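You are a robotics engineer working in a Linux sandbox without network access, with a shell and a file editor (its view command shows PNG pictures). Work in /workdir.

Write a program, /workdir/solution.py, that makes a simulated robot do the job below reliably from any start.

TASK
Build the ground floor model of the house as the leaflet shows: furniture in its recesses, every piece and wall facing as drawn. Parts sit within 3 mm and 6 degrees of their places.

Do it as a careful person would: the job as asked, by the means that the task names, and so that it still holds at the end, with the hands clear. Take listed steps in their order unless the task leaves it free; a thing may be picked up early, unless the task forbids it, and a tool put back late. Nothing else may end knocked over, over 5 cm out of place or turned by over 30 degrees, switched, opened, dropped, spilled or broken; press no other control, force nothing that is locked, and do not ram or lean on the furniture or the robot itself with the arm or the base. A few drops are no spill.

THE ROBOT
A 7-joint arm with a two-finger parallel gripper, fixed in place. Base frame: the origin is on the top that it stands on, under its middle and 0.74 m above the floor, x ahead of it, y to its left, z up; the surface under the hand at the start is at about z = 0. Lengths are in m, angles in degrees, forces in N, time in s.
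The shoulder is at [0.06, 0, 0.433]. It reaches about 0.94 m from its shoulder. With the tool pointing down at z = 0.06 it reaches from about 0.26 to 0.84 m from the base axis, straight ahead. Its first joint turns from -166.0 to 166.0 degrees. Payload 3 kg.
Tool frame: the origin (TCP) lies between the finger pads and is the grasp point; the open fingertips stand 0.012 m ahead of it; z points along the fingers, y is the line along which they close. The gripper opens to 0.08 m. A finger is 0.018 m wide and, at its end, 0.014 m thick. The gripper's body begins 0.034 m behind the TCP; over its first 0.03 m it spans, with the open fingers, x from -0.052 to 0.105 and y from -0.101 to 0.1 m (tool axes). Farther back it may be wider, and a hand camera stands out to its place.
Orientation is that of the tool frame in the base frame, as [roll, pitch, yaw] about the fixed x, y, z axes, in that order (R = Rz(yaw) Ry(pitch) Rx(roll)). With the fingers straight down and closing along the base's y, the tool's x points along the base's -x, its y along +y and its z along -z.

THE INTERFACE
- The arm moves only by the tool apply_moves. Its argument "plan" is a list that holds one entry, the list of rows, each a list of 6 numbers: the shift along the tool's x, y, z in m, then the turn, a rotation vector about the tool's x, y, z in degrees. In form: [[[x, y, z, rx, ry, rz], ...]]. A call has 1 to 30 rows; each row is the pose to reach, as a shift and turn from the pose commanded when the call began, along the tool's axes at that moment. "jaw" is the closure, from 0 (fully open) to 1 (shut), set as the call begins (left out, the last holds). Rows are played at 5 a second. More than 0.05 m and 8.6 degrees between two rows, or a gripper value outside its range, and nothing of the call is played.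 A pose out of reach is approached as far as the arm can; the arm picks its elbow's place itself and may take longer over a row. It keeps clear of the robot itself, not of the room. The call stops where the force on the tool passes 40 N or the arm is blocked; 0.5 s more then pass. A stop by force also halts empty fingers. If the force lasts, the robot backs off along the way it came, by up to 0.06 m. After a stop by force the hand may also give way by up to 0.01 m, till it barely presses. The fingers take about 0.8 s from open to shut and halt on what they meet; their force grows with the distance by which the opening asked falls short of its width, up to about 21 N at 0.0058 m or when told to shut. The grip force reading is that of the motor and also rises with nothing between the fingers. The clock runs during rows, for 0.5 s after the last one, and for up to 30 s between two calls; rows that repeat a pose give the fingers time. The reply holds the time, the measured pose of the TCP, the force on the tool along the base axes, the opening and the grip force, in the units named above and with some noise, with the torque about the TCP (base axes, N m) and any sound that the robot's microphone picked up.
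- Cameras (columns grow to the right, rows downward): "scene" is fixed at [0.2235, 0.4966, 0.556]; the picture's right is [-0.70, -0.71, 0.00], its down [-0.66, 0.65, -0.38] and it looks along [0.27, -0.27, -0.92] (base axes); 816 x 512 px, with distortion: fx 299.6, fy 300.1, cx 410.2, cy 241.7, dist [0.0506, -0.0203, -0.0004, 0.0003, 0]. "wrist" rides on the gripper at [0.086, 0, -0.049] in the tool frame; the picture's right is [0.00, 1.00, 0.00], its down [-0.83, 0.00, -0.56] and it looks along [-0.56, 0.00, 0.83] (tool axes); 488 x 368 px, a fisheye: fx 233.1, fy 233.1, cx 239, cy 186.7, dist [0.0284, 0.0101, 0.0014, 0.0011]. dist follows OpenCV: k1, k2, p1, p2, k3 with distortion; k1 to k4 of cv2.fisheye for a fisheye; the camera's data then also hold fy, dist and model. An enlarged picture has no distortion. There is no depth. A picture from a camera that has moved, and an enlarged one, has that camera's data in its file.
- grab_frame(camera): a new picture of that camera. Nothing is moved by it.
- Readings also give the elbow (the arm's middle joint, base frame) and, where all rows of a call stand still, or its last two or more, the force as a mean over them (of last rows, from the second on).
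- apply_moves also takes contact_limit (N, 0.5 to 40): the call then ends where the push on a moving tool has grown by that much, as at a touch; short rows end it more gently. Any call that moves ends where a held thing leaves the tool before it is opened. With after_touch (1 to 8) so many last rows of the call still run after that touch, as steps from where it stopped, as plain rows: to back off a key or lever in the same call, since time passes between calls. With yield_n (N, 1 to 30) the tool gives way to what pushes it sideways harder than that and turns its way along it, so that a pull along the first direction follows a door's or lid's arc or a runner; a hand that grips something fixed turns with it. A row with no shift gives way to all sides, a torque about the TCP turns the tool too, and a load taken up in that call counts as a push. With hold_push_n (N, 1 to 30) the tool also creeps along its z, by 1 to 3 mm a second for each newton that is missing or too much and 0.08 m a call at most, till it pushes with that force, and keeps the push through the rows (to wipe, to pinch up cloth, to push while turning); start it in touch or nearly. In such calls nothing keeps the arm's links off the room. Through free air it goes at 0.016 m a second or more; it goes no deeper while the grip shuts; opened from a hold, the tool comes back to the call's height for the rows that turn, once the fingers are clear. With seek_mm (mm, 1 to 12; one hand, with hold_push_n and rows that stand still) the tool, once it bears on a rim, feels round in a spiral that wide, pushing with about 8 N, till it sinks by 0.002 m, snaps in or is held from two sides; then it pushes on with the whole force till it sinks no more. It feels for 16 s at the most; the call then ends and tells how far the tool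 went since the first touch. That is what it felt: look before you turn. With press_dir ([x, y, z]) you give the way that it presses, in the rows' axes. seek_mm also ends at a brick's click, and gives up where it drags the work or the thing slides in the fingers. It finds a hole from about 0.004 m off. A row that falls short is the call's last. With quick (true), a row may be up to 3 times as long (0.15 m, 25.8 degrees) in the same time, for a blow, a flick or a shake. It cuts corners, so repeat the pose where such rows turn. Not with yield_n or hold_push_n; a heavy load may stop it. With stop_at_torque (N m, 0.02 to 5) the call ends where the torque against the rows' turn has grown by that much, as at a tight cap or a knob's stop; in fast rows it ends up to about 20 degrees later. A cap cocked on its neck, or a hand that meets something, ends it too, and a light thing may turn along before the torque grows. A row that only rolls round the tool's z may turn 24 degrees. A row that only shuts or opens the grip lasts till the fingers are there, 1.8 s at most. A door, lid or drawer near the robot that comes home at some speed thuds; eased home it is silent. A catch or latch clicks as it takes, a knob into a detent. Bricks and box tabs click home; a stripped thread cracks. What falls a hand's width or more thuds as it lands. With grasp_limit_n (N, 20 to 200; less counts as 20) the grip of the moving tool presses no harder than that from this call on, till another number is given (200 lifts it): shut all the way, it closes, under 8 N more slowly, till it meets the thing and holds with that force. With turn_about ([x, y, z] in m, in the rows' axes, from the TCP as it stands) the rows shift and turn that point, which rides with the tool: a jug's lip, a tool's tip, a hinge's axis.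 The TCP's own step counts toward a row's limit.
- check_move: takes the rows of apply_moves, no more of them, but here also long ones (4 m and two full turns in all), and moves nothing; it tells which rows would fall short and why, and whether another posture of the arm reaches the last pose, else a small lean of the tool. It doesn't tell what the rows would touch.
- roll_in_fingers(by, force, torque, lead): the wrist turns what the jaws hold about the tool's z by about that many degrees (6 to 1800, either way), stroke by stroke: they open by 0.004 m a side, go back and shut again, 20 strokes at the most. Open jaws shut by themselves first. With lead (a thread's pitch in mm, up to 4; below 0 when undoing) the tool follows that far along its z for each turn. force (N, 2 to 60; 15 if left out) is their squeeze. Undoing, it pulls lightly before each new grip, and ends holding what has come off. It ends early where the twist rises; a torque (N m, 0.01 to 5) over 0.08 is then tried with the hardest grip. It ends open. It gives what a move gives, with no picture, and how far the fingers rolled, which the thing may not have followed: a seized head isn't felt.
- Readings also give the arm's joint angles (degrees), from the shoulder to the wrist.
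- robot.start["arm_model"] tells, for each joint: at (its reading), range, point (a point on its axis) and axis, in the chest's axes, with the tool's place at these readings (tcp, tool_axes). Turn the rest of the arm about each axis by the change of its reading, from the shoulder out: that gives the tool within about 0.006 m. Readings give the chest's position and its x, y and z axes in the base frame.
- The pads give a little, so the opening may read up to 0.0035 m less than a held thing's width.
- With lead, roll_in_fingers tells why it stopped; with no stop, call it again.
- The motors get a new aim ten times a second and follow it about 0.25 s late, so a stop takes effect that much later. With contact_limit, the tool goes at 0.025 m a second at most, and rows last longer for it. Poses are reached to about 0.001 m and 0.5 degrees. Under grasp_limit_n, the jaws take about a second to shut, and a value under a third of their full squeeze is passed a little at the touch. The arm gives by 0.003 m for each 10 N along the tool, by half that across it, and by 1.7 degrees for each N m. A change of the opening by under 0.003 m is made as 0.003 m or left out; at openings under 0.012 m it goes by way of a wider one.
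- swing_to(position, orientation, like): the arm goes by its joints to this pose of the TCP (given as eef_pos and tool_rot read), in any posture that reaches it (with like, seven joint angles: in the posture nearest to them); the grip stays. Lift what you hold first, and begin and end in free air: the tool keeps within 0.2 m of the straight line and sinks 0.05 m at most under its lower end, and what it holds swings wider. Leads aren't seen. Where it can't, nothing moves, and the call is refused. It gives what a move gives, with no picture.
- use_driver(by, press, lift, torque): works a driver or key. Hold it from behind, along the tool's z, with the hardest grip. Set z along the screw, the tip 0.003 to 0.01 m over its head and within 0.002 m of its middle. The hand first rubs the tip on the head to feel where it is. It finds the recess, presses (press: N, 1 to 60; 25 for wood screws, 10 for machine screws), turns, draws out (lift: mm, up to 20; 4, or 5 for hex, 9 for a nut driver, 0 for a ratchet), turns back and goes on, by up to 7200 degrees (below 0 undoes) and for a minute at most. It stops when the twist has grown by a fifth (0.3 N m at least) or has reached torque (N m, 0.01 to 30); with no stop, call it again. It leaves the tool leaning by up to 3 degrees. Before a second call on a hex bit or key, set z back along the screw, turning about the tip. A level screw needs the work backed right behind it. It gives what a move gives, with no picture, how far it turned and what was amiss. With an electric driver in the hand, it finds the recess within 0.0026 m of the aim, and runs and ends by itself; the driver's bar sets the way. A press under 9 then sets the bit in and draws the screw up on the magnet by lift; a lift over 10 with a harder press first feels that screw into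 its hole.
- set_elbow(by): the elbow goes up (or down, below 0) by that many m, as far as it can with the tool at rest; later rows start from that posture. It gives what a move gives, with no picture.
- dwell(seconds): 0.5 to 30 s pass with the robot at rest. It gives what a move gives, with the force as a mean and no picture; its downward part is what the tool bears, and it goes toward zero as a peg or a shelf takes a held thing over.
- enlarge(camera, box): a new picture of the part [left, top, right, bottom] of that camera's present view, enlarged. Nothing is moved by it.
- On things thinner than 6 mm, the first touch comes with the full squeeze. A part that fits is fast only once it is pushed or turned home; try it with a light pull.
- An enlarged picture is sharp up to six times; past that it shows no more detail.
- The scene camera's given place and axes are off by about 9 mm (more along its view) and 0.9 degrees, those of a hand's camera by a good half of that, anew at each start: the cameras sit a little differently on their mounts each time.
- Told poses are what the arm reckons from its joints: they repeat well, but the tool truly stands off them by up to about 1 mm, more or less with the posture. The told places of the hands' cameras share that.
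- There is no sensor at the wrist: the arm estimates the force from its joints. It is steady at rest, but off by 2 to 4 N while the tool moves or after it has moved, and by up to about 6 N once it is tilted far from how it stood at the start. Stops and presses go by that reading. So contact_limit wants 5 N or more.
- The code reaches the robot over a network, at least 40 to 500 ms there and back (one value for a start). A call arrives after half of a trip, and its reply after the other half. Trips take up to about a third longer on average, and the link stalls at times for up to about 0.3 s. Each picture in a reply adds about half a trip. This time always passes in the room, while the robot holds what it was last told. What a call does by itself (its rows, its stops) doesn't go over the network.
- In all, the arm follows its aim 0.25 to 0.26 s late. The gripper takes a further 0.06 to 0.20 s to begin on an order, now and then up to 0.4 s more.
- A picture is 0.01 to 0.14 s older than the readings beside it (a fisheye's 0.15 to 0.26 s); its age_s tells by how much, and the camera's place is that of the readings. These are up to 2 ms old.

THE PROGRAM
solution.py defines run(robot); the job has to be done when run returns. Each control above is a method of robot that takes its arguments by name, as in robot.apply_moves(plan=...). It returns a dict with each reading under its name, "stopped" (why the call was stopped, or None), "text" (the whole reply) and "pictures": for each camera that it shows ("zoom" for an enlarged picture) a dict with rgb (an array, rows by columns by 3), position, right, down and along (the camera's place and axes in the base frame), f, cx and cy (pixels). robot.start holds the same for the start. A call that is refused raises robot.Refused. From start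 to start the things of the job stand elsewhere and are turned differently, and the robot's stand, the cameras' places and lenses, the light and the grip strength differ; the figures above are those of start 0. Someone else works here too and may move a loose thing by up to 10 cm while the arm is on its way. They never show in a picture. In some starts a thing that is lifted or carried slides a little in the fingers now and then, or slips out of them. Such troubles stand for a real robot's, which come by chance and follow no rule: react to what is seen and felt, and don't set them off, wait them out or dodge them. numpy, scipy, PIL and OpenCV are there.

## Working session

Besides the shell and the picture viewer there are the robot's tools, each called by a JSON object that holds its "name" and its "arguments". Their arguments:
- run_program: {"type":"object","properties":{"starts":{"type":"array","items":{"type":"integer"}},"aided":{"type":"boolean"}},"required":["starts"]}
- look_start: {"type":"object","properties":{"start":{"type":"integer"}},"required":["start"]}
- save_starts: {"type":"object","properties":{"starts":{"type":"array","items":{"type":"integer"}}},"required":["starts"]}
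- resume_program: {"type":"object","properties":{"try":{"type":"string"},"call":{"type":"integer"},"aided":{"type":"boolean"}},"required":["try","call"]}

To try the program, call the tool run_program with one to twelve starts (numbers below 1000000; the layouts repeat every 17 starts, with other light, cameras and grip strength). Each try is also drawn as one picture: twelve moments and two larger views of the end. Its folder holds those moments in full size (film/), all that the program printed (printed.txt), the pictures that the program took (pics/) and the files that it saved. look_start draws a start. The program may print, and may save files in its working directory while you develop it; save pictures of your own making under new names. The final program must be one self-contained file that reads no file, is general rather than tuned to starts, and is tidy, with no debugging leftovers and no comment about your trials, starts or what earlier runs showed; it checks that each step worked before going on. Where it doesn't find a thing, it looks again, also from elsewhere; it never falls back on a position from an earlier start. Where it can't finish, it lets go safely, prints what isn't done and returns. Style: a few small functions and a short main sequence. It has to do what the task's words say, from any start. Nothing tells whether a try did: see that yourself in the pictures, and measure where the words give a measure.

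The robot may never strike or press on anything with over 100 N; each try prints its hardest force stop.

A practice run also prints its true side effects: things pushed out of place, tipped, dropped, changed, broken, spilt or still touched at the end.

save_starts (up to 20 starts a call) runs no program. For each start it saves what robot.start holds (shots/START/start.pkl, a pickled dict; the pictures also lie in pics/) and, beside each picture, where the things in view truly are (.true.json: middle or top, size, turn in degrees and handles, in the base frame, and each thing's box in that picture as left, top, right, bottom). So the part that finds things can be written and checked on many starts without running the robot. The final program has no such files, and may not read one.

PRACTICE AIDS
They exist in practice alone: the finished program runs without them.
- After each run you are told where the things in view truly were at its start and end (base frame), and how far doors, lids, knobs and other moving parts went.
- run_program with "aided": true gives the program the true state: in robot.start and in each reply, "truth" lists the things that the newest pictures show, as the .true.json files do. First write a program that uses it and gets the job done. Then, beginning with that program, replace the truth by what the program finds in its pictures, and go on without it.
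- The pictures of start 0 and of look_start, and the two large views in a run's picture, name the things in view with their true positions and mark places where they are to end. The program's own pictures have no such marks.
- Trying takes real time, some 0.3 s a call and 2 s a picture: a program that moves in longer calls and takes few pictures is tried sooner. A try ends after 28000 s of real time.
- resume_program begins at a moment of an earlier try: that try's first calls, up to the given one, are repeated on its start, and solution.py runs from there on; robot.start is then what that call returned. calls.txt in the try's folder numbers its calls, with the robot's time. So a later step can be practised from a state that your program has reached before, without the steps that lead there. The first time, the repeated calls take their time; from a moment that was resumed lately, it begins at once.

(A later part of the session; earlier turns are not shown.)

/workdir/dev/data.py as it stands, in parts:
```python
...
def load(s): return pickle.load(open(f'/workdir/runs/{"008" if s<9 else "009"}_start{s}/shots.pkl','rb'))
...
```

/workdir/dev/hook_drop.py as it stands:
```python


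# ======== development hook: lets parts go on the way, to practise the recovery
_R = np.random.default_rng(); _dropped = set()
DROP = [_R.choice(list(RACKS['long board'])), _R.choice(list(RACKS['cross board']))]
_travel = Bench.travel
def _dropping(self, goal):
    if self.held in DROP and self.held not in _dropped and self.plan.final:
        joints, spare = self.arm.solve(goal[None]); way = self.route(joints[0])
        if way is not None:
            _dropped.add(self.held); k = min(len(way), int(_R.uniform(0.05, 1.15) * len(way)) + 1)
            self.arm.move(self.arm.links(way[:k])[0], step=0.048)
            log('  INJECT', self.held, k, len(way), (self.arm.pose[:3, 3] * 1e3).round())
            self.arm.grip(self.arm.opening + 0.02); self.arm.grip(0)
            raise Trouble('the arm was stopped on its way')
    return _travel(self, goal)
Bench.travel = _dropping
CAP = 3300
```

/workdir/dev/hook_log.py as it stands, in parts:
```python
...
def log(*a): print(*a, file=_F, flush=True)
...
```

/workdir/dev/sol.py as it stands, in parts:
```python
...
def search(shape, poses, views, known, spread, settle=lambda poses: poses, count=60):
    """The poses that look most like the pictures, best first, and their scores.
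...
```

```bash
cd /workdir && cut -c1-200 runs/036_start95/log.txt; python3 - <<'E'
import pickle,re,glob
L=pickle.load(open('/workdir/runs/036_start95/log.pkl','rb'))
for e in L['events'][:12]:
    t=e[3]; print(e[0],e[1],e[2],re.search(r'eef_pos: (.*)',t)[1],re.search(r'tool_rot: (.*)',t)[1],re.search(r'joint angles: (.*)',t)[1])
E
```

```text
  !! put the hand is empty
  recognise spine wall [2, 3] 0.66 0.48 [525.3 -60.9   3. ] yaw 42.5 tilt 89.9
  find_again spine wall True [542. -20. 121.] cpu 5
>> spine wall call 16 real 202
  seated False
  plan spine wall PARK c39.2 tilt 22 68 w55.0 o62.0 a28 [86. 13. 44.] in [ 13. -14.  46.] up [ 0.  0. 50.] 22s
    #17 apply_moves {'jaw': 0.16249999999999998} F [-0.1, 0.4, -0.6] w67.3   
    fit approach spine wall v [4] q 0.85 [ 0.3  0.3 -0.2  0.1 -0.   0. ]
    fit approach spine wall v [4, 2, 3] q 0.82 [ 0.   0.2 -0.   0.   0.   0. ]
    #22 apply_moves {'contact_limit': 8} F [-0.4, -1.2, 0.8] w67.3   
    #23 apply_moves {'jaw': 1.0} F [-0.9, -1.1, 0.5] w53.7   
    fit sight spine wall v [5] q 0.84 [-0.3 -0.4 -0.  -0.5  0.1  0.2]
    #30 apply_moves {'contact_limit': 7} F [-0.2, 0.3, 0.4] w53.7 [ 0.3 -0.3 15.3 -0.1 -0.1  0.3]  
    fit sight spine wall v [6] q 0.82 [-0.1 -0.1  0.1 -0.2  0.   0. ]
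    #32 apply_moves {'contact_limit': 6} F [0.0, 0.7, 1.8] w53.7 [-0.3  0.5  0.5  0.3  0.1 -0.3] stopped in row 14: touch 
    #33 apply_moves {'jaw': 0.22499999999999998} F [0.2, 0.7, 1.3] w61.6   
== spine wall None cpu 22
>> spine wall call 34 real 282
  recognise spine wall [7, 8] 0.51 0.38 [521.4  63.5  31.1] yaw -84.4 tilt 0.2
  seated False
  plan spine wall final c4.9 tilt 0 0 w6.0 o13.0 a280 [30.  0. 56.] in [-0.  0. 50.] up [ 0.  0. 50.] 1s
    #43 apply_moves {'jaw': 0.7125} F [-0.3, -0.8, 0.3] w22.6   
    fit approach spine wall v [9] q 0.86 [-0.2 -0.2  0.1 -0.1  0.3 -0. ]
    fit approach spine wall v [9, 7, 8] q 0.83 [-0. -0. -0. -0.  0. -0.]
    #48 apply_moves {'contact_limit': 8} F [-0.2, 1.1, -0.7] w22.6   
    #49 apply_moves {'jaw': 1.0} F [0.3, -1.6, 0.5] w5.7   
    fit sight spine wall v [10] q 0.78 [-0.2 -0.2  0.3  0.1 -0.1  0.1]
    fit sight base v [10] q 0.83 [ 0.3 -0.  -0.   0.   0.   0. ]
    #54 apply_moves {'contact_limit': 7} F [-1.3, -0.3, 0.1] w5.7 [-0.5 -0.4 15.1  0.3  1.4 -0. ]  
    fit sight spine wall v [11] q 0.84 [-0.  -0.   0.5  0.   0.   0. ]
    fit sight base v [11] q 0.84 [-0.1 -0.2 -0.   0.   0.  -0.1]
    #56 apply_moves {'contact_limit': 7} F [-1.6, -0.7, -0.7] w5.7 [-1.2 -0.3 14.3 -0.3  1.6  0.1]  
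    steer [ 0.2 -0.1  0.4 -0.3  0.1  0.1]
    #59 apply_moves {'contact_limit': 6} F [-1.4, -2.2, 0.3] w5.7 [-1.6 -0.7  7.1 -0.3  1.6  0.1]  
    #61 apply_moves {'contact_limit': 6} F [-0.2, -2.4, -0.2] w5.7 [ 0.5 -0.4  1.2 -0.2  0.2  0.1] stopped in row 7: touch 
    #62 apply_moves {'jaw': 0.8375} F [-1.1, -2.7, -0.2] w12.7   
    fit is_seated base v [12, 13] q 0.77 [ 0.1  0.  -0.3 -0.   0.1 -0. ]
    fit best is_seated spine wall v [12, 13] q 0.84 [ 0.4 -0.2 -0.7  0.3  0.1  0. ]
  recognise spine wall [12, 13] 0.47 0.37 [465.7 326.2  41.6] yaw -179.1 tilt 0.3
    fit is_seated spine wall v [12, 13] q 0.84 [-0. -0. -0.  0. -0.  0.]
  seated True
== spine wall None cpu 5
real 243 cpu 33 mem 335
1 dwell {'seconds': 0.5} [0.4165, -0.0111, 0.0663] [-179.6, -52.6, -35.7] [61.2, 45.1, -36.2, 149.5, -134.0, 35.8, 29.4]
2 apply_moves {} [0.5017, -0.0398, 0.3528] [158.0, -47.4, -24.3] [62.5, -28.4, -55.2, 155.0, -93.3, 62.8, -74.0]
3 apply_moves {} [0.4287, 0.0692, 0.34] [179.8, 37.2, 6.0] [103.2, -25.8, -89.7, 129.8, -16.2, 89.0, -157.9]
4 apply_moves {} [0.542, -0.0201, 0.1214] [179.9, 37.4, 5.9] [134.6, -56.0, -131.2, 106.0, -41.1, 81.5, -159.1]
5 swing_to {} [0.542, -0.02, 0.1214] [179.5, 37.5, 5.8] [-2.5, 39.8, 1.8, 108.6, -6.0, 69.0, -182.7]
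6 dwell {'seconds': 0.5} [0.5419, -0.0199, 0.1214] [179.5, 37.4, 5.8] [-2.4, 39.8, 1.8, 108.6, -6.0, 69.0, -182.6]
7 apply_moves {} [0.6396, -0.0211, 0.2566] [-179.6, -4.1, -0.1] [-6.7, 18.0, 4.5, 124.0, -1.4, 34.0, -181.2]
9 apply_moves {} [0.5236, -0.0582, 0.2604] [179.6, -1.4, -97.9] [0.4, 3.4, -7.3, 143.3, -1.7, 33.8, -87.5]
10 apply_moves {} [0.4572, -0.0693, 0.2559] [-179.8, -4.0, -149.6] [-1.3, -4.4, -8.3, 153.5, -5.9, 34.0, -34.9]
12 apply_moves {} [0.4677, -0.0777, 0.1949] [179.8, -4.4, -165.1] [-1.7, 7.9, -8.5, 150.7, -1.1, 25.6, -23.9]
14 apply_moves {} [0.5571, -0.1131, 0.1871] [176.2, 3.1, -80.0] [-15.9, 20.2, 2.7, 131.9, 0.7, 32.6, -114.0]
15 apply_moves {} [0.5908, -0.1279, 0.1813] [180.0, 5.9, -45.0] [-24.2, 25.7, 9.8, 124.0, -2.2, 35.8, -148.2]
```

```bash
cd /workdir && python3 - <<'E'
import pickle,re,glob,collections,numpy as np
rows=[]
def val(t,k): return eval(re.search(k+r': (.*)',t)[1])
for d in sorted(glob.glob('runs/0[2-3]*/log.pkl')):
    try: L=pickle.load(open(d,'rb'))
    except Exception as e: continue
    E=L['events']
    for i,e in enumerate(E):
        if e[1]=='swing_to' and i:
            a,b=E[i-1][3],e[3]
            dj=abs(np.subtract(val(a,'joint angles'),val(b,'joint angles'))).max()
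            held=val(a,'grip_width')>.002 and val(a,'finger_force')>10
            lost=held and val(E[min(i+1,len(E)-1)][3],'grip_width')<.002
            rows.append((dj,val(a,'eef_pos')[2],held,lost,d[5:-8],e[0],val(b,'time')-val(a,'time')))
dj=np.array([r[0] for r in rows]); h=np.array([r[2] for r in rows])
print(len(rows),'swings; held',h.sum(), 'runs',len({r[4] for r in rows}))
print('all',np.histogram(dj,[0,20,30,45,60,90,120,400])[0]); print('held',np.histogram(dj[h],[0,20,30,45,60,90,120,400])[0])
for r in sorted(rows,reverse=True)[:12]: print(r)
print()
for r in sorted([r for r in rows if r[2]],reverse=True)[:14]: print(r)
print([r for r in rows if r[3]])
E
```

```text
1612 swings; held 160 runs 32
all [743 450 281  99  37   1   1]
held [49 49 35 19  8  0  0]
(np.float64(137.1), 0.1214, False, False, '036_start95', 5, 4.699999999999818)
(np.float64(101.2), 0.061, False, False, '025_start16', 620, 3.2000000000000455)
(np.float64(78.1), 0.0646, False, False, '020_start19', 253, 2.800000000000068)
(np.float64(76.6), 0.1189, True, False, '020_start26', 206, 3.2000000000000455)
(np.float64(75.89999999999999), 0.1246, True, False, '023_start58', 204, 3.2000000000000455)
(np.float64(72.10000000000001), 0.1854, False, False, '023_start58', 36, 3.0)
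(np.float64(71.0), 0.1137, False, False, '024_start15', 515, 2.3999999999998636)
(np.float64(70.19999999999999), 0.1424, False, False, '020_start19', 316, 2.400000000000091)
(np.float64(69.9), 0.1909, False, False, '020_start26', 36, 3.0)
(np.float64(68.3), 0.0654, False, False, '025_start9', 534, 2.7000000000000455)
(np.float64(67.9), 0.136, False, False, '021_start31', 520, 2.900000000000091)
(np.float64(67.19999999999999), 0.1921, False, False, '024_start1', 667, 3.100000000000364)

(np.float64(76.6), 0.1189, True, False, '020_start26', 206, 3.2000000000000455)
(np.float64(75.89999999999999), 0.1246, True, False, '023_start58', 204, 3.2000000000000455)
(np.float64(65.10000000000001), 0.118, True, False, '023_start58', 254, 2.699999999999932)
(np.float64(64.60000000000001), 0.1158, True, False, '024_start5', 253, 2.7999999999999545)
(np.float64(64.3), 0.1168, True, False, '021_start39', 256, 3.0)
(np.float64(62.300000000000004), 0.0947, True, False, '025_start9', 543, 2.8999999999998636)
(np.float64(60.9), 0.0934, True, False, '025_start3', 273, 2.699999999999932)
(np.float64(60.1), 0.1421, True, False, '020_start19', 328, 2.6000000000000227)
(np.float64(57.8), 0.0976, True, False, '025_start16', 387, 2.300000000000182)
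(np.float64(56.5), 0.0958, True, False, '024_start2', 548, 2.2000000000000455)
(np.float64(56.4), 0.1264, True, False, '025_start9', 99, 2.8999999999999773)
(np.float64(54.0), 0.0947, True, False, '024_start1', 266, 2.5)
(np.float64(53.1), 0.0951, True, False, '025_start16', 589, 2.199999999999818)
(np.float64(52.6), 0.1182, True, False, '020_start21', 176, 2.1000000000000227)
[]
```

```bash
cd /workdir && python3 - <<'E'
import pickle,re,glob
L=pickle.load(open('/workdir/runs/036_start95/log.pkl','rb'))
for e in L['events'][:6]:
    t=e[3]; print(e[0],e[1],e[2],t.replace('\n',' | ')[:420])
E
ls runs/036_start95/film | head -20
```

```text
1 dwell {'seconds': 0.5} time: 1324.8 | eef_pos: [0.4165, -0.0111, 0.0663] | tool_rot: [-179.6, -52.6, -35.7] | force: [-0.6, -2.8, -2.6] | mean force: [-0.42, -2.97, -2.66] | ft_torque: [-0.1, 0.01, -0.08] | grip_width: 0.0 | finger_force: 28.2 | joint angles: [61.2, 45.1, -36.2, 149.5, -134.0, 35.8, 29.4] | elbow: [0.2329, 0.214, 0.6091] | chest position: [-0.0, 0.0001, 0.4331] | chest axes: [[1.0, 0.0, 0.0], [0.0, 1.0, 0.0], [0.0, 0.0, 1.
2 apply_moves {} time: 1331.9 | eef_pos: [0.5017, -0.0398, 0.3528] | tool_rot: [158.0, -47.4, -24.3] | force: [-1.7, -1.6, -2.0] | ft_torque: [-0.17, -0.18, 0.13] | grip_width: 0.0 | finger_force: 28.8 | joint angles: [62.5, -28.4, -55.2, 155.0, -93.3, 62.8, -74.0] | elbow: [0.07, -0.1281, 0.7331] | joints allow a turn about the tool's z of: [190.0, -130.0] | chest position: [-0.0, 0.0001, 0.4331] | chest axes: [[1.0, 0.0, 0.0], [0.0
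3 apply_moves {} time: 1338.5 | eef_pos: [0.4287, 0.0692, 0.34] | tool_rot: [179.8, 37.2, 6.0] | force: [0.8, 0.1, -0.1] | ft_torque: [-0.18, 0.05, -0.23] | grip_width: 0.0 | finger_force: 29.2 | joint angles: [103.2, -25.8, -89.7, 129.8, -16.2, 89.0, -157.9] | elbow: [0.172, -0.115, 0.718] | joints allow a turn about the tool's z of: [290.0, -90.0] | chest position: [-0.0, 0.0001, 0.4331] | chest axes: [[1.0, 0.0, 0.0], [0.0, 1.0, 0
4 apply_moves {} time: 1342.4 | eef_pos: [0.542, -0.0201, 0.1214] | tool_rot: [179.9, 37.4, 5.9] | force: [-1.1, -0.4, 1.5] | mean force: [-0.82, -0.7, 1.26] | ft_torque: [-0.11, -0.08, -0.11] | grip_width: 0.0 | finger_force: 28.7 | joint angles: [134.6, -56.0, -131.2, 106.0, -41.1, 81.5, -159.1] | elbow: [0.3099, -0.1639, 0.5649] | joints allow a turn about the tool's z of: [290.0, -60.0] | chest position: [-0.0, 0.0001, 0.4331] | 
5 swing_to {} time: 1347.1 | eef_pos: [0.542, -0.02, 0.1214] | tool_rot: [179.5, 37.5, 5.8] | force: [-1.9, 0.4, 1.9] | ft_torque: [-0.02, -0.24, 0.17] | grip_width: 0.0 | finger_force: 28.8 | joint angles: [-2.5, 39.8, 1.8, 108.6, -6.0, 69.0, -182.7] | elbow: [0.3261, -0.009, 0.6231] | chest position: [-0.0, 0.0001, 0.4331] | chest axes: [[1.0, 0.0, 0.0], [0.0, 1.0, 0.0], [0.0, 0.0, 1.0]]
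6 dwell {'seconds': 0.5} time: 1348.2 | eef_pos: [0.5419, -0.0199, 0.1214] | tool_rot: [179.5, 37.4, 5.8] | force: [-1.9, 0.4, 2.2] | mean force: [-1.8, 0.31, 2.0] | ft_torque: [-0.01, -0.26, 0.18] | grip_width: 0.0 | finger_force: 28.9 | joint angles: [-2.4, 39.8, 1.8, 108.6, -6.0, 69.0, -182.6] | elbow: [0.3261, -0.009, 0.6231] | chest position: [-0.0, 0.0001, 0.4331] | chest axes: [[1.0, 0.0, 0.0], [0.0, 1.0, 0.0], [0.0, 0.0, 1.0]]
00_1122s.png
01_1185s.png
02_1185s.png
03_1250s.png
04_1250s.png
05_1318s.png
06_1318s.png
07_1406s.png
08_1406s.png
09_1481s.png
10_1481s.png
11_1536s.png
```

{"name": "resume_program", "arguments": {"try": "035_start95", "call": 440, "aided": true}}

```text
start 95: the program ran to its end; ended at 1536 s after 64 calls; force stops 0; side effects: none; picture: runs/037_start95/film.png
truly, at the start (base frame, m): model base middle [0.467, 0.317, 0.009], turned -179.0 degrees; front door wall middle [0.127, 0.294, 0.04], turned 0.0 degrees; spine wall middle [0.127, 0.344, 0.04], turned 0.0 degrees; lounge wall middle [0.127, 0.394, 0.04], turned 0.0 degrees; kitchen wall middle [0.755, 0.3, 0.036], turned 0.0 degrees; patio door wall middle [0.755, 0.35, 0.036], turned 0.0 degrees; gable wall middle [0.755, 0.4, 0.036], turned 0.0 degrees; model table middle [0.232, 0.244, 0.023], turned 144.0 degrees; model kitchen middle [0.317, 0.12, 0.017], turned 77.0 degrees; model cabinet middle [0.728, 0.252, 0.037], turned -143.0 degrees; model sofa middle [0.719, 0.126, 0.017], turned 85.0 degrees; model staircase middle [0.783, 0.152, 0.031], turned 158.0 degrees
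truly, at the end (base frame, m): model base middle [0.467, 0.317, 0.009], turned -179.0 degrees; front door wall middle [0.127, 0.294, 0.04], turned 0.0 degrees; spine wall middle [0.466, 0.325, 0.043], turned -179.0 degrees; lounge wall middle [0.468, 0.241, 0.043], turned -179.0 degrees; kitchen wall middle [0.755, 0.3, 0.036], turned 0.0 degrees; patio door wall middle [0.755, 0.35, 0.036], turned 0.0 degrees; gable wall middle [0.755, 0.4, 0.036], turned 0.0 degrees; model table middle [0.515, 0.285, 0.029], turned -179.0 degrees; model kitchen middle [0.514, 0.376, 0.031], turned 1.0 degrees; model cabinet middle [0.449, 0.259, 0.043], turned -179.0 degrees; model sofa middle [0.401, 0.264, 0.031], turned -179.0 degrees; model staircase middle [0.387, 0.358, 0.04], turned -179.0 degrees; leaflet middle [0.502, 0.561, 0.133], turned 6.0 degrees; parts board middle [0.755, 0.295, 0.009], turned 0.0 degrees; parts board middle [0.127, 0.289, 0.009], turned 0.0 degrees
the hand is empty
spine wall: it has slipped out of the fingers
```

```bash
cd /workdir && cut -c1-200 runs/037_start95/log.txt | head -30; python3 - <<'E'
import pickle,re,glob
L=pickle.load(open('/workdir/runs/037_start95/log.pkl','rb'))
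for e in L['events'][:12]:
    t=e[3]; print(e[0],e[1],e[2],re.search(r'eef_pos: (.*)',t)[1],re.search(r'tool_rot: (.*)',t)[1],re.search(r'joint angles: (.*)',t)[1],re.search(r'grip_width: (.*)',t)[1])
E
```

```text
  !! put the hand is empty
  recognise spine wall [2, 3] 0.65 0.47 [525.4 -61.    2.9] yaw 42.5 tilt 89.9
  find_again spine wall True [542. -19. 121.] cpu 4
>> spine wall call 18 real 50
  seated False
  plan spine wall PARK c39.1 tilt 22 68 w55.0 o62.0 a28 [86. 13. 44.] in [ 13. -14.  46.] up [ 0.  0. 50.] 20s
    #19 apply_moves {'jaw': 0.16249999999999998} F [-1.3, -1.0, -1.0] w67.3   
    fit approach spine wall v [4] q 0.85 [ 0.1  0.4 -0.3  0.2 -0.  -0. ]
    fit approach spine wall v [4, 2, 3] q 0.81 [-0.   0.2 -0.   0.  -0.  -0. ]
    #22 apply_moves {'contact_limit': 8} F [0.3, -0.5, 2.6] w67.3   
    #23 apply_moves {'jaw': 1.0} F [0.6, -1.1, 2.4] w53.7   
    fit sight spine wall v [5] q 0.83 [-0.4  0.1  0.4  0.2  0.2  0.2]
    #30 apply_moves {'contact_limit': 7} F [0.1, 1.3, -0.3] w53.7 [-0.3 -0.1 14.6  0.2 -0.2  0.4]  
    fit sight spine wall v [6] q 0.81 [-0.1 -0.1  0.2 -0.1  0.1  0. ]
    #32 apply_moves {'contact_limit': 6} F [0.3, 1.1, -0.5] w53.7 [-0.3 -0.2  0.5 -0.  -0.  -0.3] stopped in row 13: touch 
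    #33 apply_moves {'jaw': 0.22499999999999998} F [0.4, 1.0, -1.1] w61.6   
== spine wall None cpu 20
>> spine wall call 34 real 122
  recognise spine wall [7, 8] 0.50 0.37 [520.6  63.4  31.2] yaw -84.3 tilt 0.2
  seated False
  plan spine wall final c5.1 tilt 0 0 w6.0 o13.0 a272 [30.  0. 54.] in [-0.  0. 50.] up [ 0.  0. 50.] 1s
    #43 apply_moves {'jaw': 0.7125} F [-0.4, -0.4, -0.3] w22.6   
    fit approach spine wall v [9] q 0.87 [-0.4 -0.2 -0.5 -0.1  0.2 -0.1]
    fit approach spine wall v [9, 7, 8] q 0.82 [-0.2 -0.  -0.   0.1  0.  -0.1]
    #46 apply_moves {'contact_limit': 8} F [-0.2, -0.9, 1.0] w22.6   
    #47 apply_moves {'jaw': 1.0} F [-0.5, -0.7, 0.9] w5.7   
    fit sight spine wall v [10] q 0.78 [-0.2 -0.2  0.1  0.1 -0.2  0.1]
    fit sight base v [10] q 0.84 [ 0.2 -0.2  0.   0.  -0.   0. ]
    #52 apply_moves {'contact_limit': 7} F [0.6, -0.7, -1.0] w5.7 [-0.1  0.1 15.1  0.3  1.5  0.3]  
    fit sight spine wall v [11] q 0.84 [ 0.1 -0.   0.1 -0.  -0.1 -0. ]
1 dwell {'seconds': 0.5} [0.5336, -0.1274, 0.2674] [134.9, -32.3, -15.8] [63.2, 66.8, -74.1, 113.2, -163.5, -32.6, 26.3] 0.0
2 apply_moves {} [0.7111, -0.2035, 0.1751] [139.0, -41.1, 0.8] [36.6, 74.2, -66.0, 90.1, -128.9, -12.6, -12.5] 0.0
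3 apply_moves {} [0.5623, -0.1727, 0.2154] [150.6, 22.9, -13.9] [6.7, 29.4, -18.2, 113.6, -21.9, 63.6, -169.0] 0.0
4 apply_moves {} [0.5415, -0.0192, 0.1214] [-179.6, 37.5, 6.3] [4.7, 40.0, -5.8, 108.6, -0.3, 68.9, -187.0] 0.0
5 apply_moves {} [0.6394, -0.0196, 0.2567] [179.9, -3.8, -0.2] [4.8, 18.1, -6.7, 123.8, 3.7, 34.5, -184.3] 0.0
7 apply_moves {} [0.521, -0.0576, 0.2596] [179.6, -1.7, -100.0] [12.8, 3.3, -19.4, 143.8, -1.0, 33.5, -85.9] 0.0
8 apply_moves {} [0.457, -0.0688, 0.2549] [-179.7, -3.9, -149.8] [10.2, -4.5, -19.9, 153.5, -7.7, 33.8, -33.4] 0.0
9 swing_to {} [0.4569, -0.0688, 0.2553] [-179.7, -3.9, -149.8] [-1.3, -4.4, -8.2, 153.6, -6.0, 33.8, -34.6] 0.0
10 dwell {'seconds': 0.5} [0.4569, -0.0688, 0.2554] [-179.7, -3.9, -149.8] [-1.3, -4.4, -8.2, 153.6, -6.0, 33.8, -34.6] 0.0
12 apply_moves {} [0.4666, -0.0775, 0.1938] [-179.9, -4.3, -164.8] [-1.7, 7.9, -8.5, 151.1, -1.8, 24.9, -23.7] 0.0
14 apply_moves {} [0.557, -0.1135, 0.1858] [176.2, 3.1, -79.7] [-19.5, 20.5, 6.1, 131.9, -1.5, 32.6, -112.8] 0.0
15 apply_moves {} [0.5903, -0.1276, 0.1807] [180.0, 6.0, -45.0] [-27.4, 26.0, 12.9, 124.0, -4.6, 35.9, -146.6] 0.0
```

```bash
cd /workdir && sed -i "s/^DROP = .*/DROP = [_R.choice(list(RACKS['long board'])), _R.choice(list(RACKS['cross board'])), _R.choice(list(PLACES)[:5])]/; s/^CAP = 3300/CAP = 4200/" dev/hook_drop.py && ./build log drop
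```

```text
(no output)
```

{"name": "run_program", "arguments": {"starts": [0,2,3,15,16,10], "aided": true}}

```text
start 0: the program ran to its end; ended at 2433 s after 773 calls; force stops 0; side effects: none; picture: runs/038_start0/film.png
truly, at the start (base frame, m): model base middle [0.433, 0.259, 0.009], turned 93.0 degrees; front door wall middle [0.104, 0.322, 0.04], turned -2.0 degrees; spine wall middle [0.106, 0.372, 0.04], turned -2.0 degrees; lounge wall middle [0.108, 0.422, 0.04], turned -2.0 degrees; kitchen wall middle [0.681, 0.308, 0.036], turned -2.0 degrees; patio door wall middle [0.683, 0.358, 0.036], turned -2.0 degrees; gable wall middle [0.685, 0.408, 0.036], turned -2.0 degrees; model table middle [0.042, 0.244, 0.023], turned -2.0 degrees; model kitchen middle [0.204, 0.121, 0.017], turned -44.0 degrees; model cabinet middle [0.658, 0.139, 0.029], turned -65.0 degrees; model sofa middle [0.779, 0.154, 0.02], turned -10.0 degrees; model staircase middle [0.78, 0.224, 0.034], turned -6.0 degrees; parts board middle [0.68, 0.303, 0.009], turned -2.0 degrees; leaflet middle [0.419, 0.578, 0.133], turned 2.0 degrees
truly, at the end (base frame, m): model base middle [0.433, 0.259, 0.009], turned 93.0 degrees; front door wall middle [0.509, 0.263, 0.043], turned 93.0 degrees; spine wall middle [0.442, 0.26, 0.043], turned 93.0 degrees; lounge wall middle [0.358, 0.256, 0.043], turned 93.0 degrees; kitchen wall middle [0.475, 0.281, 0.046], turned -177.0 degrees; patio door wall middle [0.439, 0.159, 0.046], turned -177.0 degrees; gable wall middle [0.429, 0.359, 0.046], turned -177.0 degrees; model table middle [0.403, 0.209, 0.029], turned -87.0 degrees; model kitchen middle [0.493, 0.213, 0.031], turned -88.0 degrees; model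 cabinet middle [0.375, 0.274, 0.043], turned 93.0 degrees; model sofa middle [0.377, 0.322, 0.031], turned 93.0 degrees; model staircase middle [0.471, 0.339, 0.04], turned 92.0 degrees; parts board middle [0.68, 0.303, 0.009], turned -2.0 degrees; leaflet middle [0.419, 0.578, 0.133], turned 2.0 degrees
sofa: the arm was stopped on its way
sofa: it has slipped out of the fingers
staircase: the arm was stopped on its way
staircase: it has slipped out of the fingers
spine wall: the arm was stopped on its way
spine wall: it has slipped out of the fingers
kitchen wall: the arm was stopped on its way
kitchen wall: it has slipped out of the fingers
The ground floor is built.

start 2: the program ran to its end; ended at 1660 s after 601 calls; force stops 0; side effects: none; picture: runs/038_start2/film.png
truly, at the start (base frame, m): model base middle [0.378, 0.322, 0.009], turned -6.0 degrees; front door wall middle [0.021, 0.342, 0.04], turned 0.0 degrees; spine wall middle [0.021, 0.392, 0.04], turned 0.0 degrees; lounge wall middle [0.021, 0.442, 0.04], turned 0.0 degrees; kitchen wall middle [0.655, 0.3, 0.036], turned 0.0 degrees; patio door wall middle [0.655, 0.35, 0.036], turned 0.0 degrees; gable wall middle [0.655, 0.4, 0.036], turned 0.0 degrees; model table middle [-0.038, 0.262, 0.023], turned 0.0 degrees; model kitchen middle [0.192, 0.081, 0.017], turned 177.0 degrees; model cabinet middle [0.744, 0.176, 0.037], turned 104.0 degrees; model sofa middle [0.575, 0.164, 0.023], turned -65.0 degrees; model staircase middle [0.668, 0.14, 0.026], turned -81.0 degrees; parts board middle [0.655, 0.295, 0.009], turned 0.0 degrees
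truly, at the end (base frame, m): model base middle [0.378, 0.322, 0.009], turned -6.0 degrees; front door wall middle [0.37, 0.247, 0.043], turned -6.0 degrees; spine wall middle [0.377, 0.314, 0.043], turned -6.0 degrees; lounge wall middle [0.386, 0.398, 0.043], turned -6.0 degrees; kitchen wall middle [0.394, 0.279, 0.046], turned 84.0 degrees; patio door wall middle [0.279, 0.332, 0.046], turned 84.0 degrees; gable wall middle [0.478, 0.313, 0.046], turned 84.0 degrees; model table middle [0.333, 0.36, 0.029], turned 174.0 degrees; model kitchen middle [0.325, 0.269, 0.031], turned 173.0 degrees; model cabinet middle [0.402, 0.378, 0.043], turned -6.0 degrees; model sofa middle [0.449, 0.368, 0.031], turned -6.0 degrees; model staircase middle [0.452, 0.272, 0.04], turned -6.0 degrees; leaflet middle [0.394, 0.576, 0.133], turned 3.0 degrees; parts board middle [0.655, 0.295, 0.009], turned 0.0 degrees
sofa: the arm was stopped on its way
sofa: it has slipped out of the fingers
spine wall: the arm was stopped on its way
spine wall: it has slipped out of the fingers
patio door wall: the arm was stopped on its way
patio door wall: it has slipped out of the fingers
The ground floor is built.

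start 3: the program ran to its end; ended at 2619 s after 732 calls; force stops 0; side effects: none; picture: runs/038_start3/film.png
truly, at the start (base frame, m): model base middle [0.524, 0.083, 0.009], turned 49.0 degrees; front door wall middle [0.749, 0.317, 0.04], turned -126.0 degrees; spine wall middle [0.789, 0.287, 0.04], turned -126.0 degrees; lounge wall middle [0.83, 0.258, 0.04], turned -126.0 degrees; kitchen wall middle [0.31, -0.12, 0.036], turned -135.0 degrees; patio door wall middle [0.346, -0.156, 0.036], turned -135.0 degrees; gable wall middle [0.381, -0.191, 0.036], turned -135.0 degrees; model table middle [0.719, 0.412, 0.023], turned -126.0 degrees; model kitchen middle [0.608, 0.278, 0.025], turned 133.0 degrees; model cabinet middle [0.288, 0.084, 0.029], turned -148.0 degrees; model sofa middle [0.208, 0.107, 0.017], turned -174.0 degrees; model staircase middle [0.269, -0.033, 0.034], turned -50.0 degrees; parts board middle [0.745, 0.32, 0.009], turned -126.0 degrees; leaflet middle [0.741, -0.062, 0.133], turned -132.0 degrees
truly, at the end (base frame, m): model base middle [0.524, 0.083, 0.009], turned 49.0 degrees; front door wall middle [0.581, 0.034, 0.043], turned 49.0 degrees; spine wall middle [0.53, 0.078, 0.043], turned 49.0 degrees; lounge wall middle [0.467, 0.134, 0.043], turned 49.0 degrees; kitchen wall middle [0.569, 0.071, 0.046], turned 138.0 degrees; patio door wall middle [0.459, 0.009, 0.046], turned 139.0 degrees; gable wall middle [0.534, -0.077, 0.014], turned -141.0 degrees; model table middle [0.467, 0.069, 0.029], turned -132.0 degrees; model kitchen middle [0.536, 0.009, 0.031], turned -132.0 degrees; model cabinet middle [0.492, 0.135, 0.043], turned 48.0 degrees; model sofa middle [0.528, 0.168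, 0.031], turned 49.0 degrees; model staircase middle [0.608, 0.115, 0.04], turned 49.0 degrees; parts board middle [0.307, -0.116, 0.009], turned -135.0 degrees; leaflet middle [0.741, -0.062, 0.133], turned -132.0 degrees
table: the arm was stopped on its way
table: it has slipped out of the fingers
spine wall: the arm was stopped on its way
spine wall: it has slipped out of the fingers
gable wall: the arm was stopped on its way
gable wall: it has slipped out of the fingers
gable wall: there is no way to take hold of it
gable wall: there is no way to take hold of it
gable wall: there is no way to take hold of it
gable wall: there is no way to take hold of it
gable wall: there is no way to take hold of it
gable wall: there is no way to take hold of it
gable wall: there is no way to take hold of it
gable wall: there is no way to take hold of it
gable wall: there is no way to take hold of it
gable wall: there is no way to take hold of it
gable wall: there is no way to take hold of it
gable wall: there is no way to take hold of it
gable wall: there is no way to take hold of it
gable wall: there is no way to take hold of it
gable wall: there is no way to take hold of it
gable wall: there is no way to take hold of it
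gable wall: there is no way to take hold of it
gable wall: there is no way to take hold of it
gable wall: there is no way to take hold of it
gable wall: there is no way to take hold of it
gable wall: there is no way to take hold of it
gable wall: there is no way to take hold of it
gable wall: there is no way to take hold of it
gable wall: there is no way to take hold of it
gable wall: there is no way to take hold of it
gable wall: there is no way to take hold of it
gable wall: there is no way to take hold of it
gable wall: there is no way to take hold of it
gable wall: there is no way to take hold of it
Stopped: the gable wall could not be put in
Not in place: gable wall

start 15: the program ran to its end; ended at 3973 s after 1159 calls; force stops 0; side effects: none; picture: runs/038_start15/film.png
truly, at the start (base frame, m): model base middle [0.287, 0.401, 0.009], turned -176.0 degrees; front door wall middle [0.274, 0.71, 0.04], turned -61.0 degrees; spine wall middle [0.318, 0.734, 0.04], turned -61.0 degrees; lounge wall middle [0.362, 0.758, 0.04], turned -61.0 degrees; kitchen wall middle [0.3, 0.145, 0.036], turned -90.0 degrees; patio door wall middle [0.35, 0.145, 0.036], turned -90.0 degrees; gable wall middle [0.4, 0.145, 0.036], turned -90.0 degrees; model table middle [0.175, 0.724, 0.023], turned -61.0 degrees; model kitchen middle [0.264, 0.588, 0.025], turned -174.0 degrees; model cabinet middle [0.259, 0.292, 0.02], turned -3.0 degrees; model sofa middle [0.21, 0.169, 0.025], turned -138.0 degrees; model staircase middle [0.267, 0.015, 0.032], turned 162.0 degrees; parts board middle [0.295, 0.145, 0.009], turned -90.0 degrees; leaflet middle [0.572, 0.465, 0.133], turned -90.0 degrees
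truly, at the end (base frame, m): model base middle [0.287, 0.401, 0.009], turned -176.0 degrees; front door wall middle [0.281, 0.477, 0.043], turned -176.0 degrees; spine wall middle [0.286, 0.409, 0.043], turned -176.0 degrees; lounge wall middle [0.293, 0.325, 0.043], turned -176.0 degrees; kitchen wall middle [0.056, 0.305, 0.003], turned -120.0 degrees; patio door wall middle [0.016, 0.426, 0.028], turned -120.0 degrees; gable wall middle [0.055, 0.546, 0.028], turned 0.0 degrees; model table middle [0.337, 0.371, 0.029], turned 4.0 degrees; model kitchen middle [0.33, 0.462, 0.031], turned 4.0 degrees; model cabinet middle [0.273, 0.342, 0.043], turned -176.0 degrees; model sofa middle [0.225, 0.344, 0.031], turned -176.0 degrees; model staircase middle [0.205, 0.437, 0.04], turned -176.0 degrees; parts board middle [0.269, 0.708, 0.009], turned -61.0 degrees
sofa: the arm was stopped on its way
sofa: it has slipped out of the fingers
lounge wall: the arm was stopped on its way
lounge wall: it has slipped out of the fingers
kitchen wall: the arm was stopped on its way
kitchen wall: it has slipped out of the fingers
bench, name)
    ~~~~~~~~^^^^^^^^^^^^^
  File "solution.py", line 1240, in approach
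    bench.arm.grip(openings[(gaps > np.max(gaps) - 1e-5).argmax()])
    ~~~~~~~~~~~~~~^^^^^^^^^^^^^^^^^^^^^^^^^^^^^^^^^^^^^^^^^^^^^^^^^
  File "solution.py", line 662, in grip
    self.note(self.robot.apply_moves(plan=[[[0.0] * 6] * 6], jaw=jaw))
              ~~~~~~~~~~~~~~~~~~~~~~^^^^^^^^^^^^^^^^^^^^^^^^^^^^^^^^^
  File "solution.py", line 1608, in g
    if time.time() - _T0 > CAP: raise RuntimeError('dev time cap')
                                ^^^^^^^^^^^^^^^^^^^^^^^^^^^^^^^^^^
RuntimeError: dev time cap

start 16: the program ran to its end; ended at 1805 s after 673 calls; force stops 0; side effects: none; picture: runs/038_start16/film.png
truly, at the start (base frame, m): model base middle [0.479, 0.293, 0.009], turned 89.0 degrees; front door wall middle [0.204, 0.301, 0.04], turned -12.0 degrees; spine wall middle [0.215, 0.35, 0.04], turned -12.0 degrees; lounge wall middle [0.225, 0.399, 0.04], turned -12.0 degrees; kitchen wall middle [0.784, 0.317, 0.036], turned 4.0 degrees; patio door wall middle [0.781, 0.367, 0.036], turned 4.0 degrees; gable wall middle [0.777, 0.417, 0.036], turned 4.0 degrees; model table middle [0.128, 0.236, 0.023], turned -12.0 degrees; model kitchen middle [0.285, 0.232, 0.025], turned -70.0 degrees; model cabinet middle [0.766, 0.142, 0.009], turned -76.0 degrees; model sofa middle [0.817, 0.193, 0.025], turned -177.0 degrees; model staircase middle [0.644, 0.108, 0.026], turned 49.0 degrees; parts board middle [0.203, 0.296, 0.009], turned -12.0 degrees; leaflet middle [0.517, 0.566, 0.133], turned 1.0 degrees
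truly, at the end (base frame, m): model base middle [0.479, 0.293, 0.009], turned 89.0 degrees; front door wall middle [0.555, 0.292, 0.043], turned 89.0 degrees; spine wall middle [0.487, 0.294, 0.043], turned 89.0 degrees; lounge wall middle [0.403, 0.295, 0.043], turned 89.0 degrees; kitchen wall middle [0.522, 0.312, 0.046], turned 179.0 degrees; patio door wall middle [0.477, 0.193, 0.046], turned 179.0 degrees; gable wall middle [0.481, 0.393, 0.046], turned 179.0 degrees; model table middle [0.445, 0.246, 0.029], turned -92.0 degrees; model kitchen middle [0.536, 0.244, 0.031], turned -91.0 degrees; model cabinet middle [0.421, 0.312, 0.043], turned 89.0 degrees; model sofa middle [0.427, 0.36, 0.031], turned 89.0 degrees; model staircase middle [0.522, 0.371, 0.04], turned 88.0 degrees; leaflet middle [0.517, 0.566, 0.133], turned 1.0 degrees; parts board middle [0.784, 0.312, 0.009], turned 4.0 degrees; parts board middle [0.203, 0.296, 0.009], turned -12.0 degrees
table: it could not be picked up
cabinet: the arm was stopped on its way
cabinet: it has slipped out of the fingers
spine wall: the arm was stopped on its way
spine wall: it has slipped out of the fingers
spine wall: it does not go in
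kitchen wall: the arm was stopped on its way
kitchen wall: it has slipped out of the fingers
The ground floor is built.

start 10: the program ran to its end; ended at 2026 s after 646 calls; force stops 0; side effects: none; picture: runs/038_start10/film.png
truly, at the start (base frame, m): model base middle [0.467, 0.317, 0.009], turned -179.0 degrees; front door wall middle [0.127, 0.294, 0.04], turned 0.0 degrees; spine wall middle [0.127, 0.344, 0.04], turned 0.0 degrees; lounge wall middle [0.127, 0.394, 0.04], turned 0.0 degrees; kitchen wall middle [0.755, 0.3, 0.036], turned 0.0 degrees; patio door wall middle [0.755, 0.35, 0.036], turned 0.0 degrees; gable wall middle [0.755, 0.4, 0.036], turned 0.0 degrees; model table middle [0.232, 0.244, 0.023], turned 144.0 degrees; model kitchen middle [0.317, 0.12, 0.017], turned 77.0 degrees; model cabinet middle [0.728, 0.252, 0.037], turned -143.0 degrees; model sofa middle [0.719, 0.126, 0.017], turned 85.0 degrees; model staircase middle [0.783, 0.152, 0.031], turned 158.0 degrees; leaflet middle [0.502, 0.561, 0.133], turned 6.0 degrees; parts board middle [0.127, 0.289, 0.009], turned 0.0 degrees; parts board middle [0.755, 0.295, 0.009], turned 0.0 degrees
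truly, at the end (base frame, m): model base middle [0.467, 0.317, 0.009], turned -179.0 degrees; front door wall middle [0.465, 0.393, 0.043], turned -179.0 degrees; spine wall middle [0.466, 0.325, 0.043], turned -179.0 degrees; lounge wall middle [0.467, 0.241, 0.043], turned -179.0 degrees; kitchen wall middle [0.446, 0.359, 0.046], turned -89.0 degrees; patio door wall middle [0.566, 0.319, 0.046], turned -89.0 degrees; gable wall middle [0.366, 0.316, 0.046], turned -89.0 degrees; model table middle [0.516, 0.285, 0.029], turned -179.0 degrees; model kitchen middle [0.513, 0.376, 0.031], turned 1.0 degrees; model cabinet middle [0.45, 0.259, 0.043], turned -179.0 degrees; model sofa middle [0.402, 0.264, 0.031], turned -179.0 degrees; model staircase middle [0.387, 0.358, 0.04], turned -179.0 degrees; leaflet middle [0.502, 0.561, 0.133], turned 6.0 degrees; parts board middle [0.755, 0.295, 0.009], turned 0.0 degrees
table: the arm was stopped on its way
table: it has slipped out of the fingers
kitchen: it has moved
kitchen: the hand is empty
kitchen: it has slipped out of the fingers
kitchen: it met something on the way down
kitchen: it has slipped out of the fingers
staircase: it met something on the way down
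lounge wall: the arm was stopped on its way
lounge wall: it has slipped out of the fingers
gable wall: the arm was stopped on its way
gable wall: it has slipped out of the fingers
The ground floor is built.
```

```bash
cd /workdir && grep -n -A40 "INJECT gable" runs/038_start3/log.txt | cut -c1-190 | head -70; echo ------; grep -A400 "INJECT kitchen wall" runs/038_start15/log.txt | grep -v "#\|fit\|steer" | cut -c1-190 | head -90
```

```text
367:  INJECT gable wall 24 46 [516. -64. 170.]
368-    #522 apply_moves {'jaw': 0.6799999999999999} F [1.1, 1.4, 0.0] w25.7 [-100.3  209.   103.7    0.4    0.2   44.2] heard: thud 
369-    #523 apply_moves {'jaw': 1.0} F [1.1, 1.5, -0.1] w0.0 [-100.3  209.   103.7    0.4    0.2   44.2]  
370-  !! put the arm was stopped on its way
371-  !! install the arm was stopped on its way
372-  recognise gable wall [114, 115] 0.59 0.46 [533.4 -76.5  14. ] yaw -140.9 tilt 113.6
373-  find_again gable wall True [516. -64. 170.] cpu 5
374->> gable wall call 535 real 1796
375-  seated False
376-  plan gable wall NONE
377-  !! make_room there is no way to take hold of it
378-  !! install there is no way to take hold of it
379->> gable wall call 535 real 1811
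380-  recognise gable wall [116, 117] 0.58 0.45 [533.5 -76.3  13.8] yaw -140.8 tilt 113.3
381-  seated False
382-  plan gable wall NONE
383-  !! make_room there is no way to take hold of it
384-  !! install there is no way to take hold of it
385->> gable wall call 542 real 1853
386-  recognise gable wall [118, 119] 0.58 0.46 [533.6 -76.4  13.9] yaw -140.9 tilt 113.5
387-  seated False
388-  plan gable wall NONE
389-  !! make_room there is no way to take hold of it
390-  !! install there is no way to take hold of it
391->> gable wall call 549 real 1895
392-  recognise gable wall [120, 121] 0.58 0.45 [533.5 -76.2  13.7] yaw -140.9 tilt 113.7
393-  seated False
394-  plan gable wall NONE
395-  !! make_room there is no way to take hold of it
396-  !! install there is no way to take hold of it
397->> gable wall call 556 real 1948
398-  recognise gable wall [122, 123] 0.58 0.46 [533.5 -76.4  14.1] yaw -140.8 tilt 113.7
399-  seated False
400-  plan gable wall NONE
401-  !! make_room there is no way to take hold of it
402-  !! install there is no way to take hold of it
403->> gable wall call 563 real 1985
404-  recognise gable wall [124, 125] 0.59 0.47 [533.6 -76.5  14.2] yaw -140.8 tilt 113.6
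405-  seated False
406-  plan gable wall NONE
407-  !! make_room there is no way to take hold of it
------
  INJECT kitchen wall 13 35 [342. 245. 290.]
  !! put the arm was stopped on its way
  !! install the arm was stopped on its way
  recognise kitchen wall [100, 101] 0.63 0.42 [404.  278.7  16.7] yaw -142.7 tilt 84.5
  find_again kitchen wall True [342. 245. 290.] cpu 4
>> kitchen wall call 454 real 1415
  seated False
  plan kitchen wall NONE
  recognise gable wall [102, 103] 0.47 0.38 [400.4 144.2  35.7] yaw -90.0 tilt 0.1
== kitchen wall None cpu 37
>> kitchen wall call 477 real 1537
  recognise kitchen wall [107, 108] 0.56 0.35 [404.2 278.6  16.6] yaw -142.6 tilt 84.4
  seated False
  plan kitchen wall NONE
  recognise patio door wall [109, 110] 0.43 0.30 [350.4 144.3  36.1] yaw -90.0 tilt 0.2
== kitchen wall None cpu 50
>> kitchen wall call 512 real 1702
  recognise kitchen wall [114, 115] 0.60 0.40 [404.3 278.6  16.5] yaw -142.7 tilt 84.5
  seated False
  plan kitchen wall PARK c33.4 tilt 7 0 w35.0 o42.0 a32 [30. 13.  6.] in [ 0. -6. 50.] up [ 0.  0. 50.] 47s
== kitchen wall None cpu 49
  large rack (array([287.1, 400.1,  -0.4]), np.float64(-175.9))
  recognise cabinet [122, 123] 0.25 0.21 [273.8 341.6  43.6] yaw -173.7 tilt 1.6
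  seated True
  recognise front door wall [122, 123] 0.35 0.26 [281.3 476.3  42. ] yaw -176.0 tilt 0.1
  seated True
  recognise kitchen [122, 123] 0.33 0.23 [330.7 461.5  30.8] yaw -175.6 tilt 0.2
  seated True
  recognise lounge wall [122, 123] 0.28 0.27 [292.7 329.3  49.3] yaw -175.9 tilt 6.5
  seated False
  recognise sofa [122, 123] 0.30 0.26 [224.2 342.3  30.6] yaw -175.9 tilt 2.5
  seated True
  recognise spine wall [122, 123] 0.36 0.27 [286.2 407.8  42.4] yaw -175.9 tilt 0.1
  seated True
  recognise staircase [122, 123] 0.34 0.29 [205.  436.5  40.2] yaw -176.2 tilt 1.0
  seated True
  recognise table [122, 123] 0.34 0.20 [337.4 370.   29.5] yaw -175.9 tilt 1.3
  seated True
  review: missing ['lounge wall', 'kitchen wall', 'patio door wall', 'gable wall']
>> lounge wall call 557 real 1905
  recognise lounge wall [124, 125] 0.30 0.27 [292.9 327.4  42.5] yaw -176.0 tilt 0.9
  recognise lounge wall [124, 125, 126] 0.30 0.26 [293.  327.1  42.5] yaw -176.0 tilt 0.5
  recognise lounge wall [124, 125, 126] 0.32 0.29 [292.  330.4  46.1] yaw -176.0 tilt 9.8
  seated False
  plan lounge wall final c5.1 tilt 1 0 w6.0 o13.0 a359 [-30.   0.  50.] in [ 0. -0. 50.] up [ 0.  0. 50.] 14s
  recognise lounge wall [130, 131] 0.51 0.45 [293.5 324.7  42.7] yaw -176.0 tilt 0.2
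  seated True
== lounge wall None cpu 22
>> kitchen wall call 590 real 2015
  recognise kitchen wall [132, 133] 0.51 0.29 [ 55.5 304.5   2.7] yaw 60.2 tilt 89.8
  seated False
  plan kitchen wall NONE
  recognise patio door wall [134, 135] 0.44 0.31 [ 37.5 426.2  27.9] yaw -150.4 tilt 0.3
== kitchen wall None cpu 58
>> kitchen wall call 621 real 2174
  recognise kitchen wall [139, 140] 0.56 0.35 [ 55.5 304.8   2.7] yaw 60.3 tilt 90.4
  seated False
  plan kitchen wall NONE
  recognise patio door wall [141, 142] 0.45 0.30 [ 16.6 425.6  28. ] yaw 60.2 tilt 0.2
== kitchen wall None cpu 38
>> kitchen wall call 651 real 2315
  recognise kitchen wall [146, 147] 0.56 0.35 [ 55.7 304.6   2.5] yaw 60.2 tilt 90.2
  seated False
  plan kitchen wall NONE
  recognise patio door wall [148, 149] 0.42 0.29 [ 16.3 425.4  27.8] yaw -120.0 tilt 0.1
== kitchen wall None cpu 39
>> kitchen wall call 681 real 2459
  recognise kitchen wall [153, 154] 0.56 0.35 [ 55.5 304.8   2.6] yaw 60.2 tilt 90.2
  seated False
  plan kitchen wall NONE
  recognise patio door wall [155, 156] 0.45 0.30 [ 16.5 424.7  27.6] yaw 59.8 tilt 0.1
== kitchen wall None cpu 37
>> kitchen wall call 712 real 2588
  recognise kitchen wall [160, 161] 0.57 0.37 [ 55.6 304.7   3. ] yaw 60.2 tilt 89.9
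  seated False
  plan kitchen wall NONE
  recognise patio door wall [162, 163] 0.44 0.29 [ 16.6 426.   27.9] yaw 59.9 tilt 0.2
== kitchen wall None cpu 39
>> kitchen wall call 744 real 2727
  recognise kitchen wall [167, 168] 0.53 0.33 [ 55.5 304.7   2.8] yaw 60.2 tilt 89.7
  seated False
  plan kitchen wall NONE
  recognise patio door wall [169, 170] 0.42 0.29 [ 16.1 425.7  27.8] yaw -120.0 tilt 0.1
== kitchen wall None cpu 39
>> kitchen wall call 774 real 2877
  recognise kitchen wall [174, 175] 0.52 0.33 [ 55.5 304.6   2.5] yaw 60.2 tilt 89.8
  seated False
  plan kitchen wall NONE
  recognise patio door wall [176, 177] 0.44 0.29 [ 16.6 424.6  28. ] yaw 60.0 tilt 0.1
== kitchen wall None cpu 39
```

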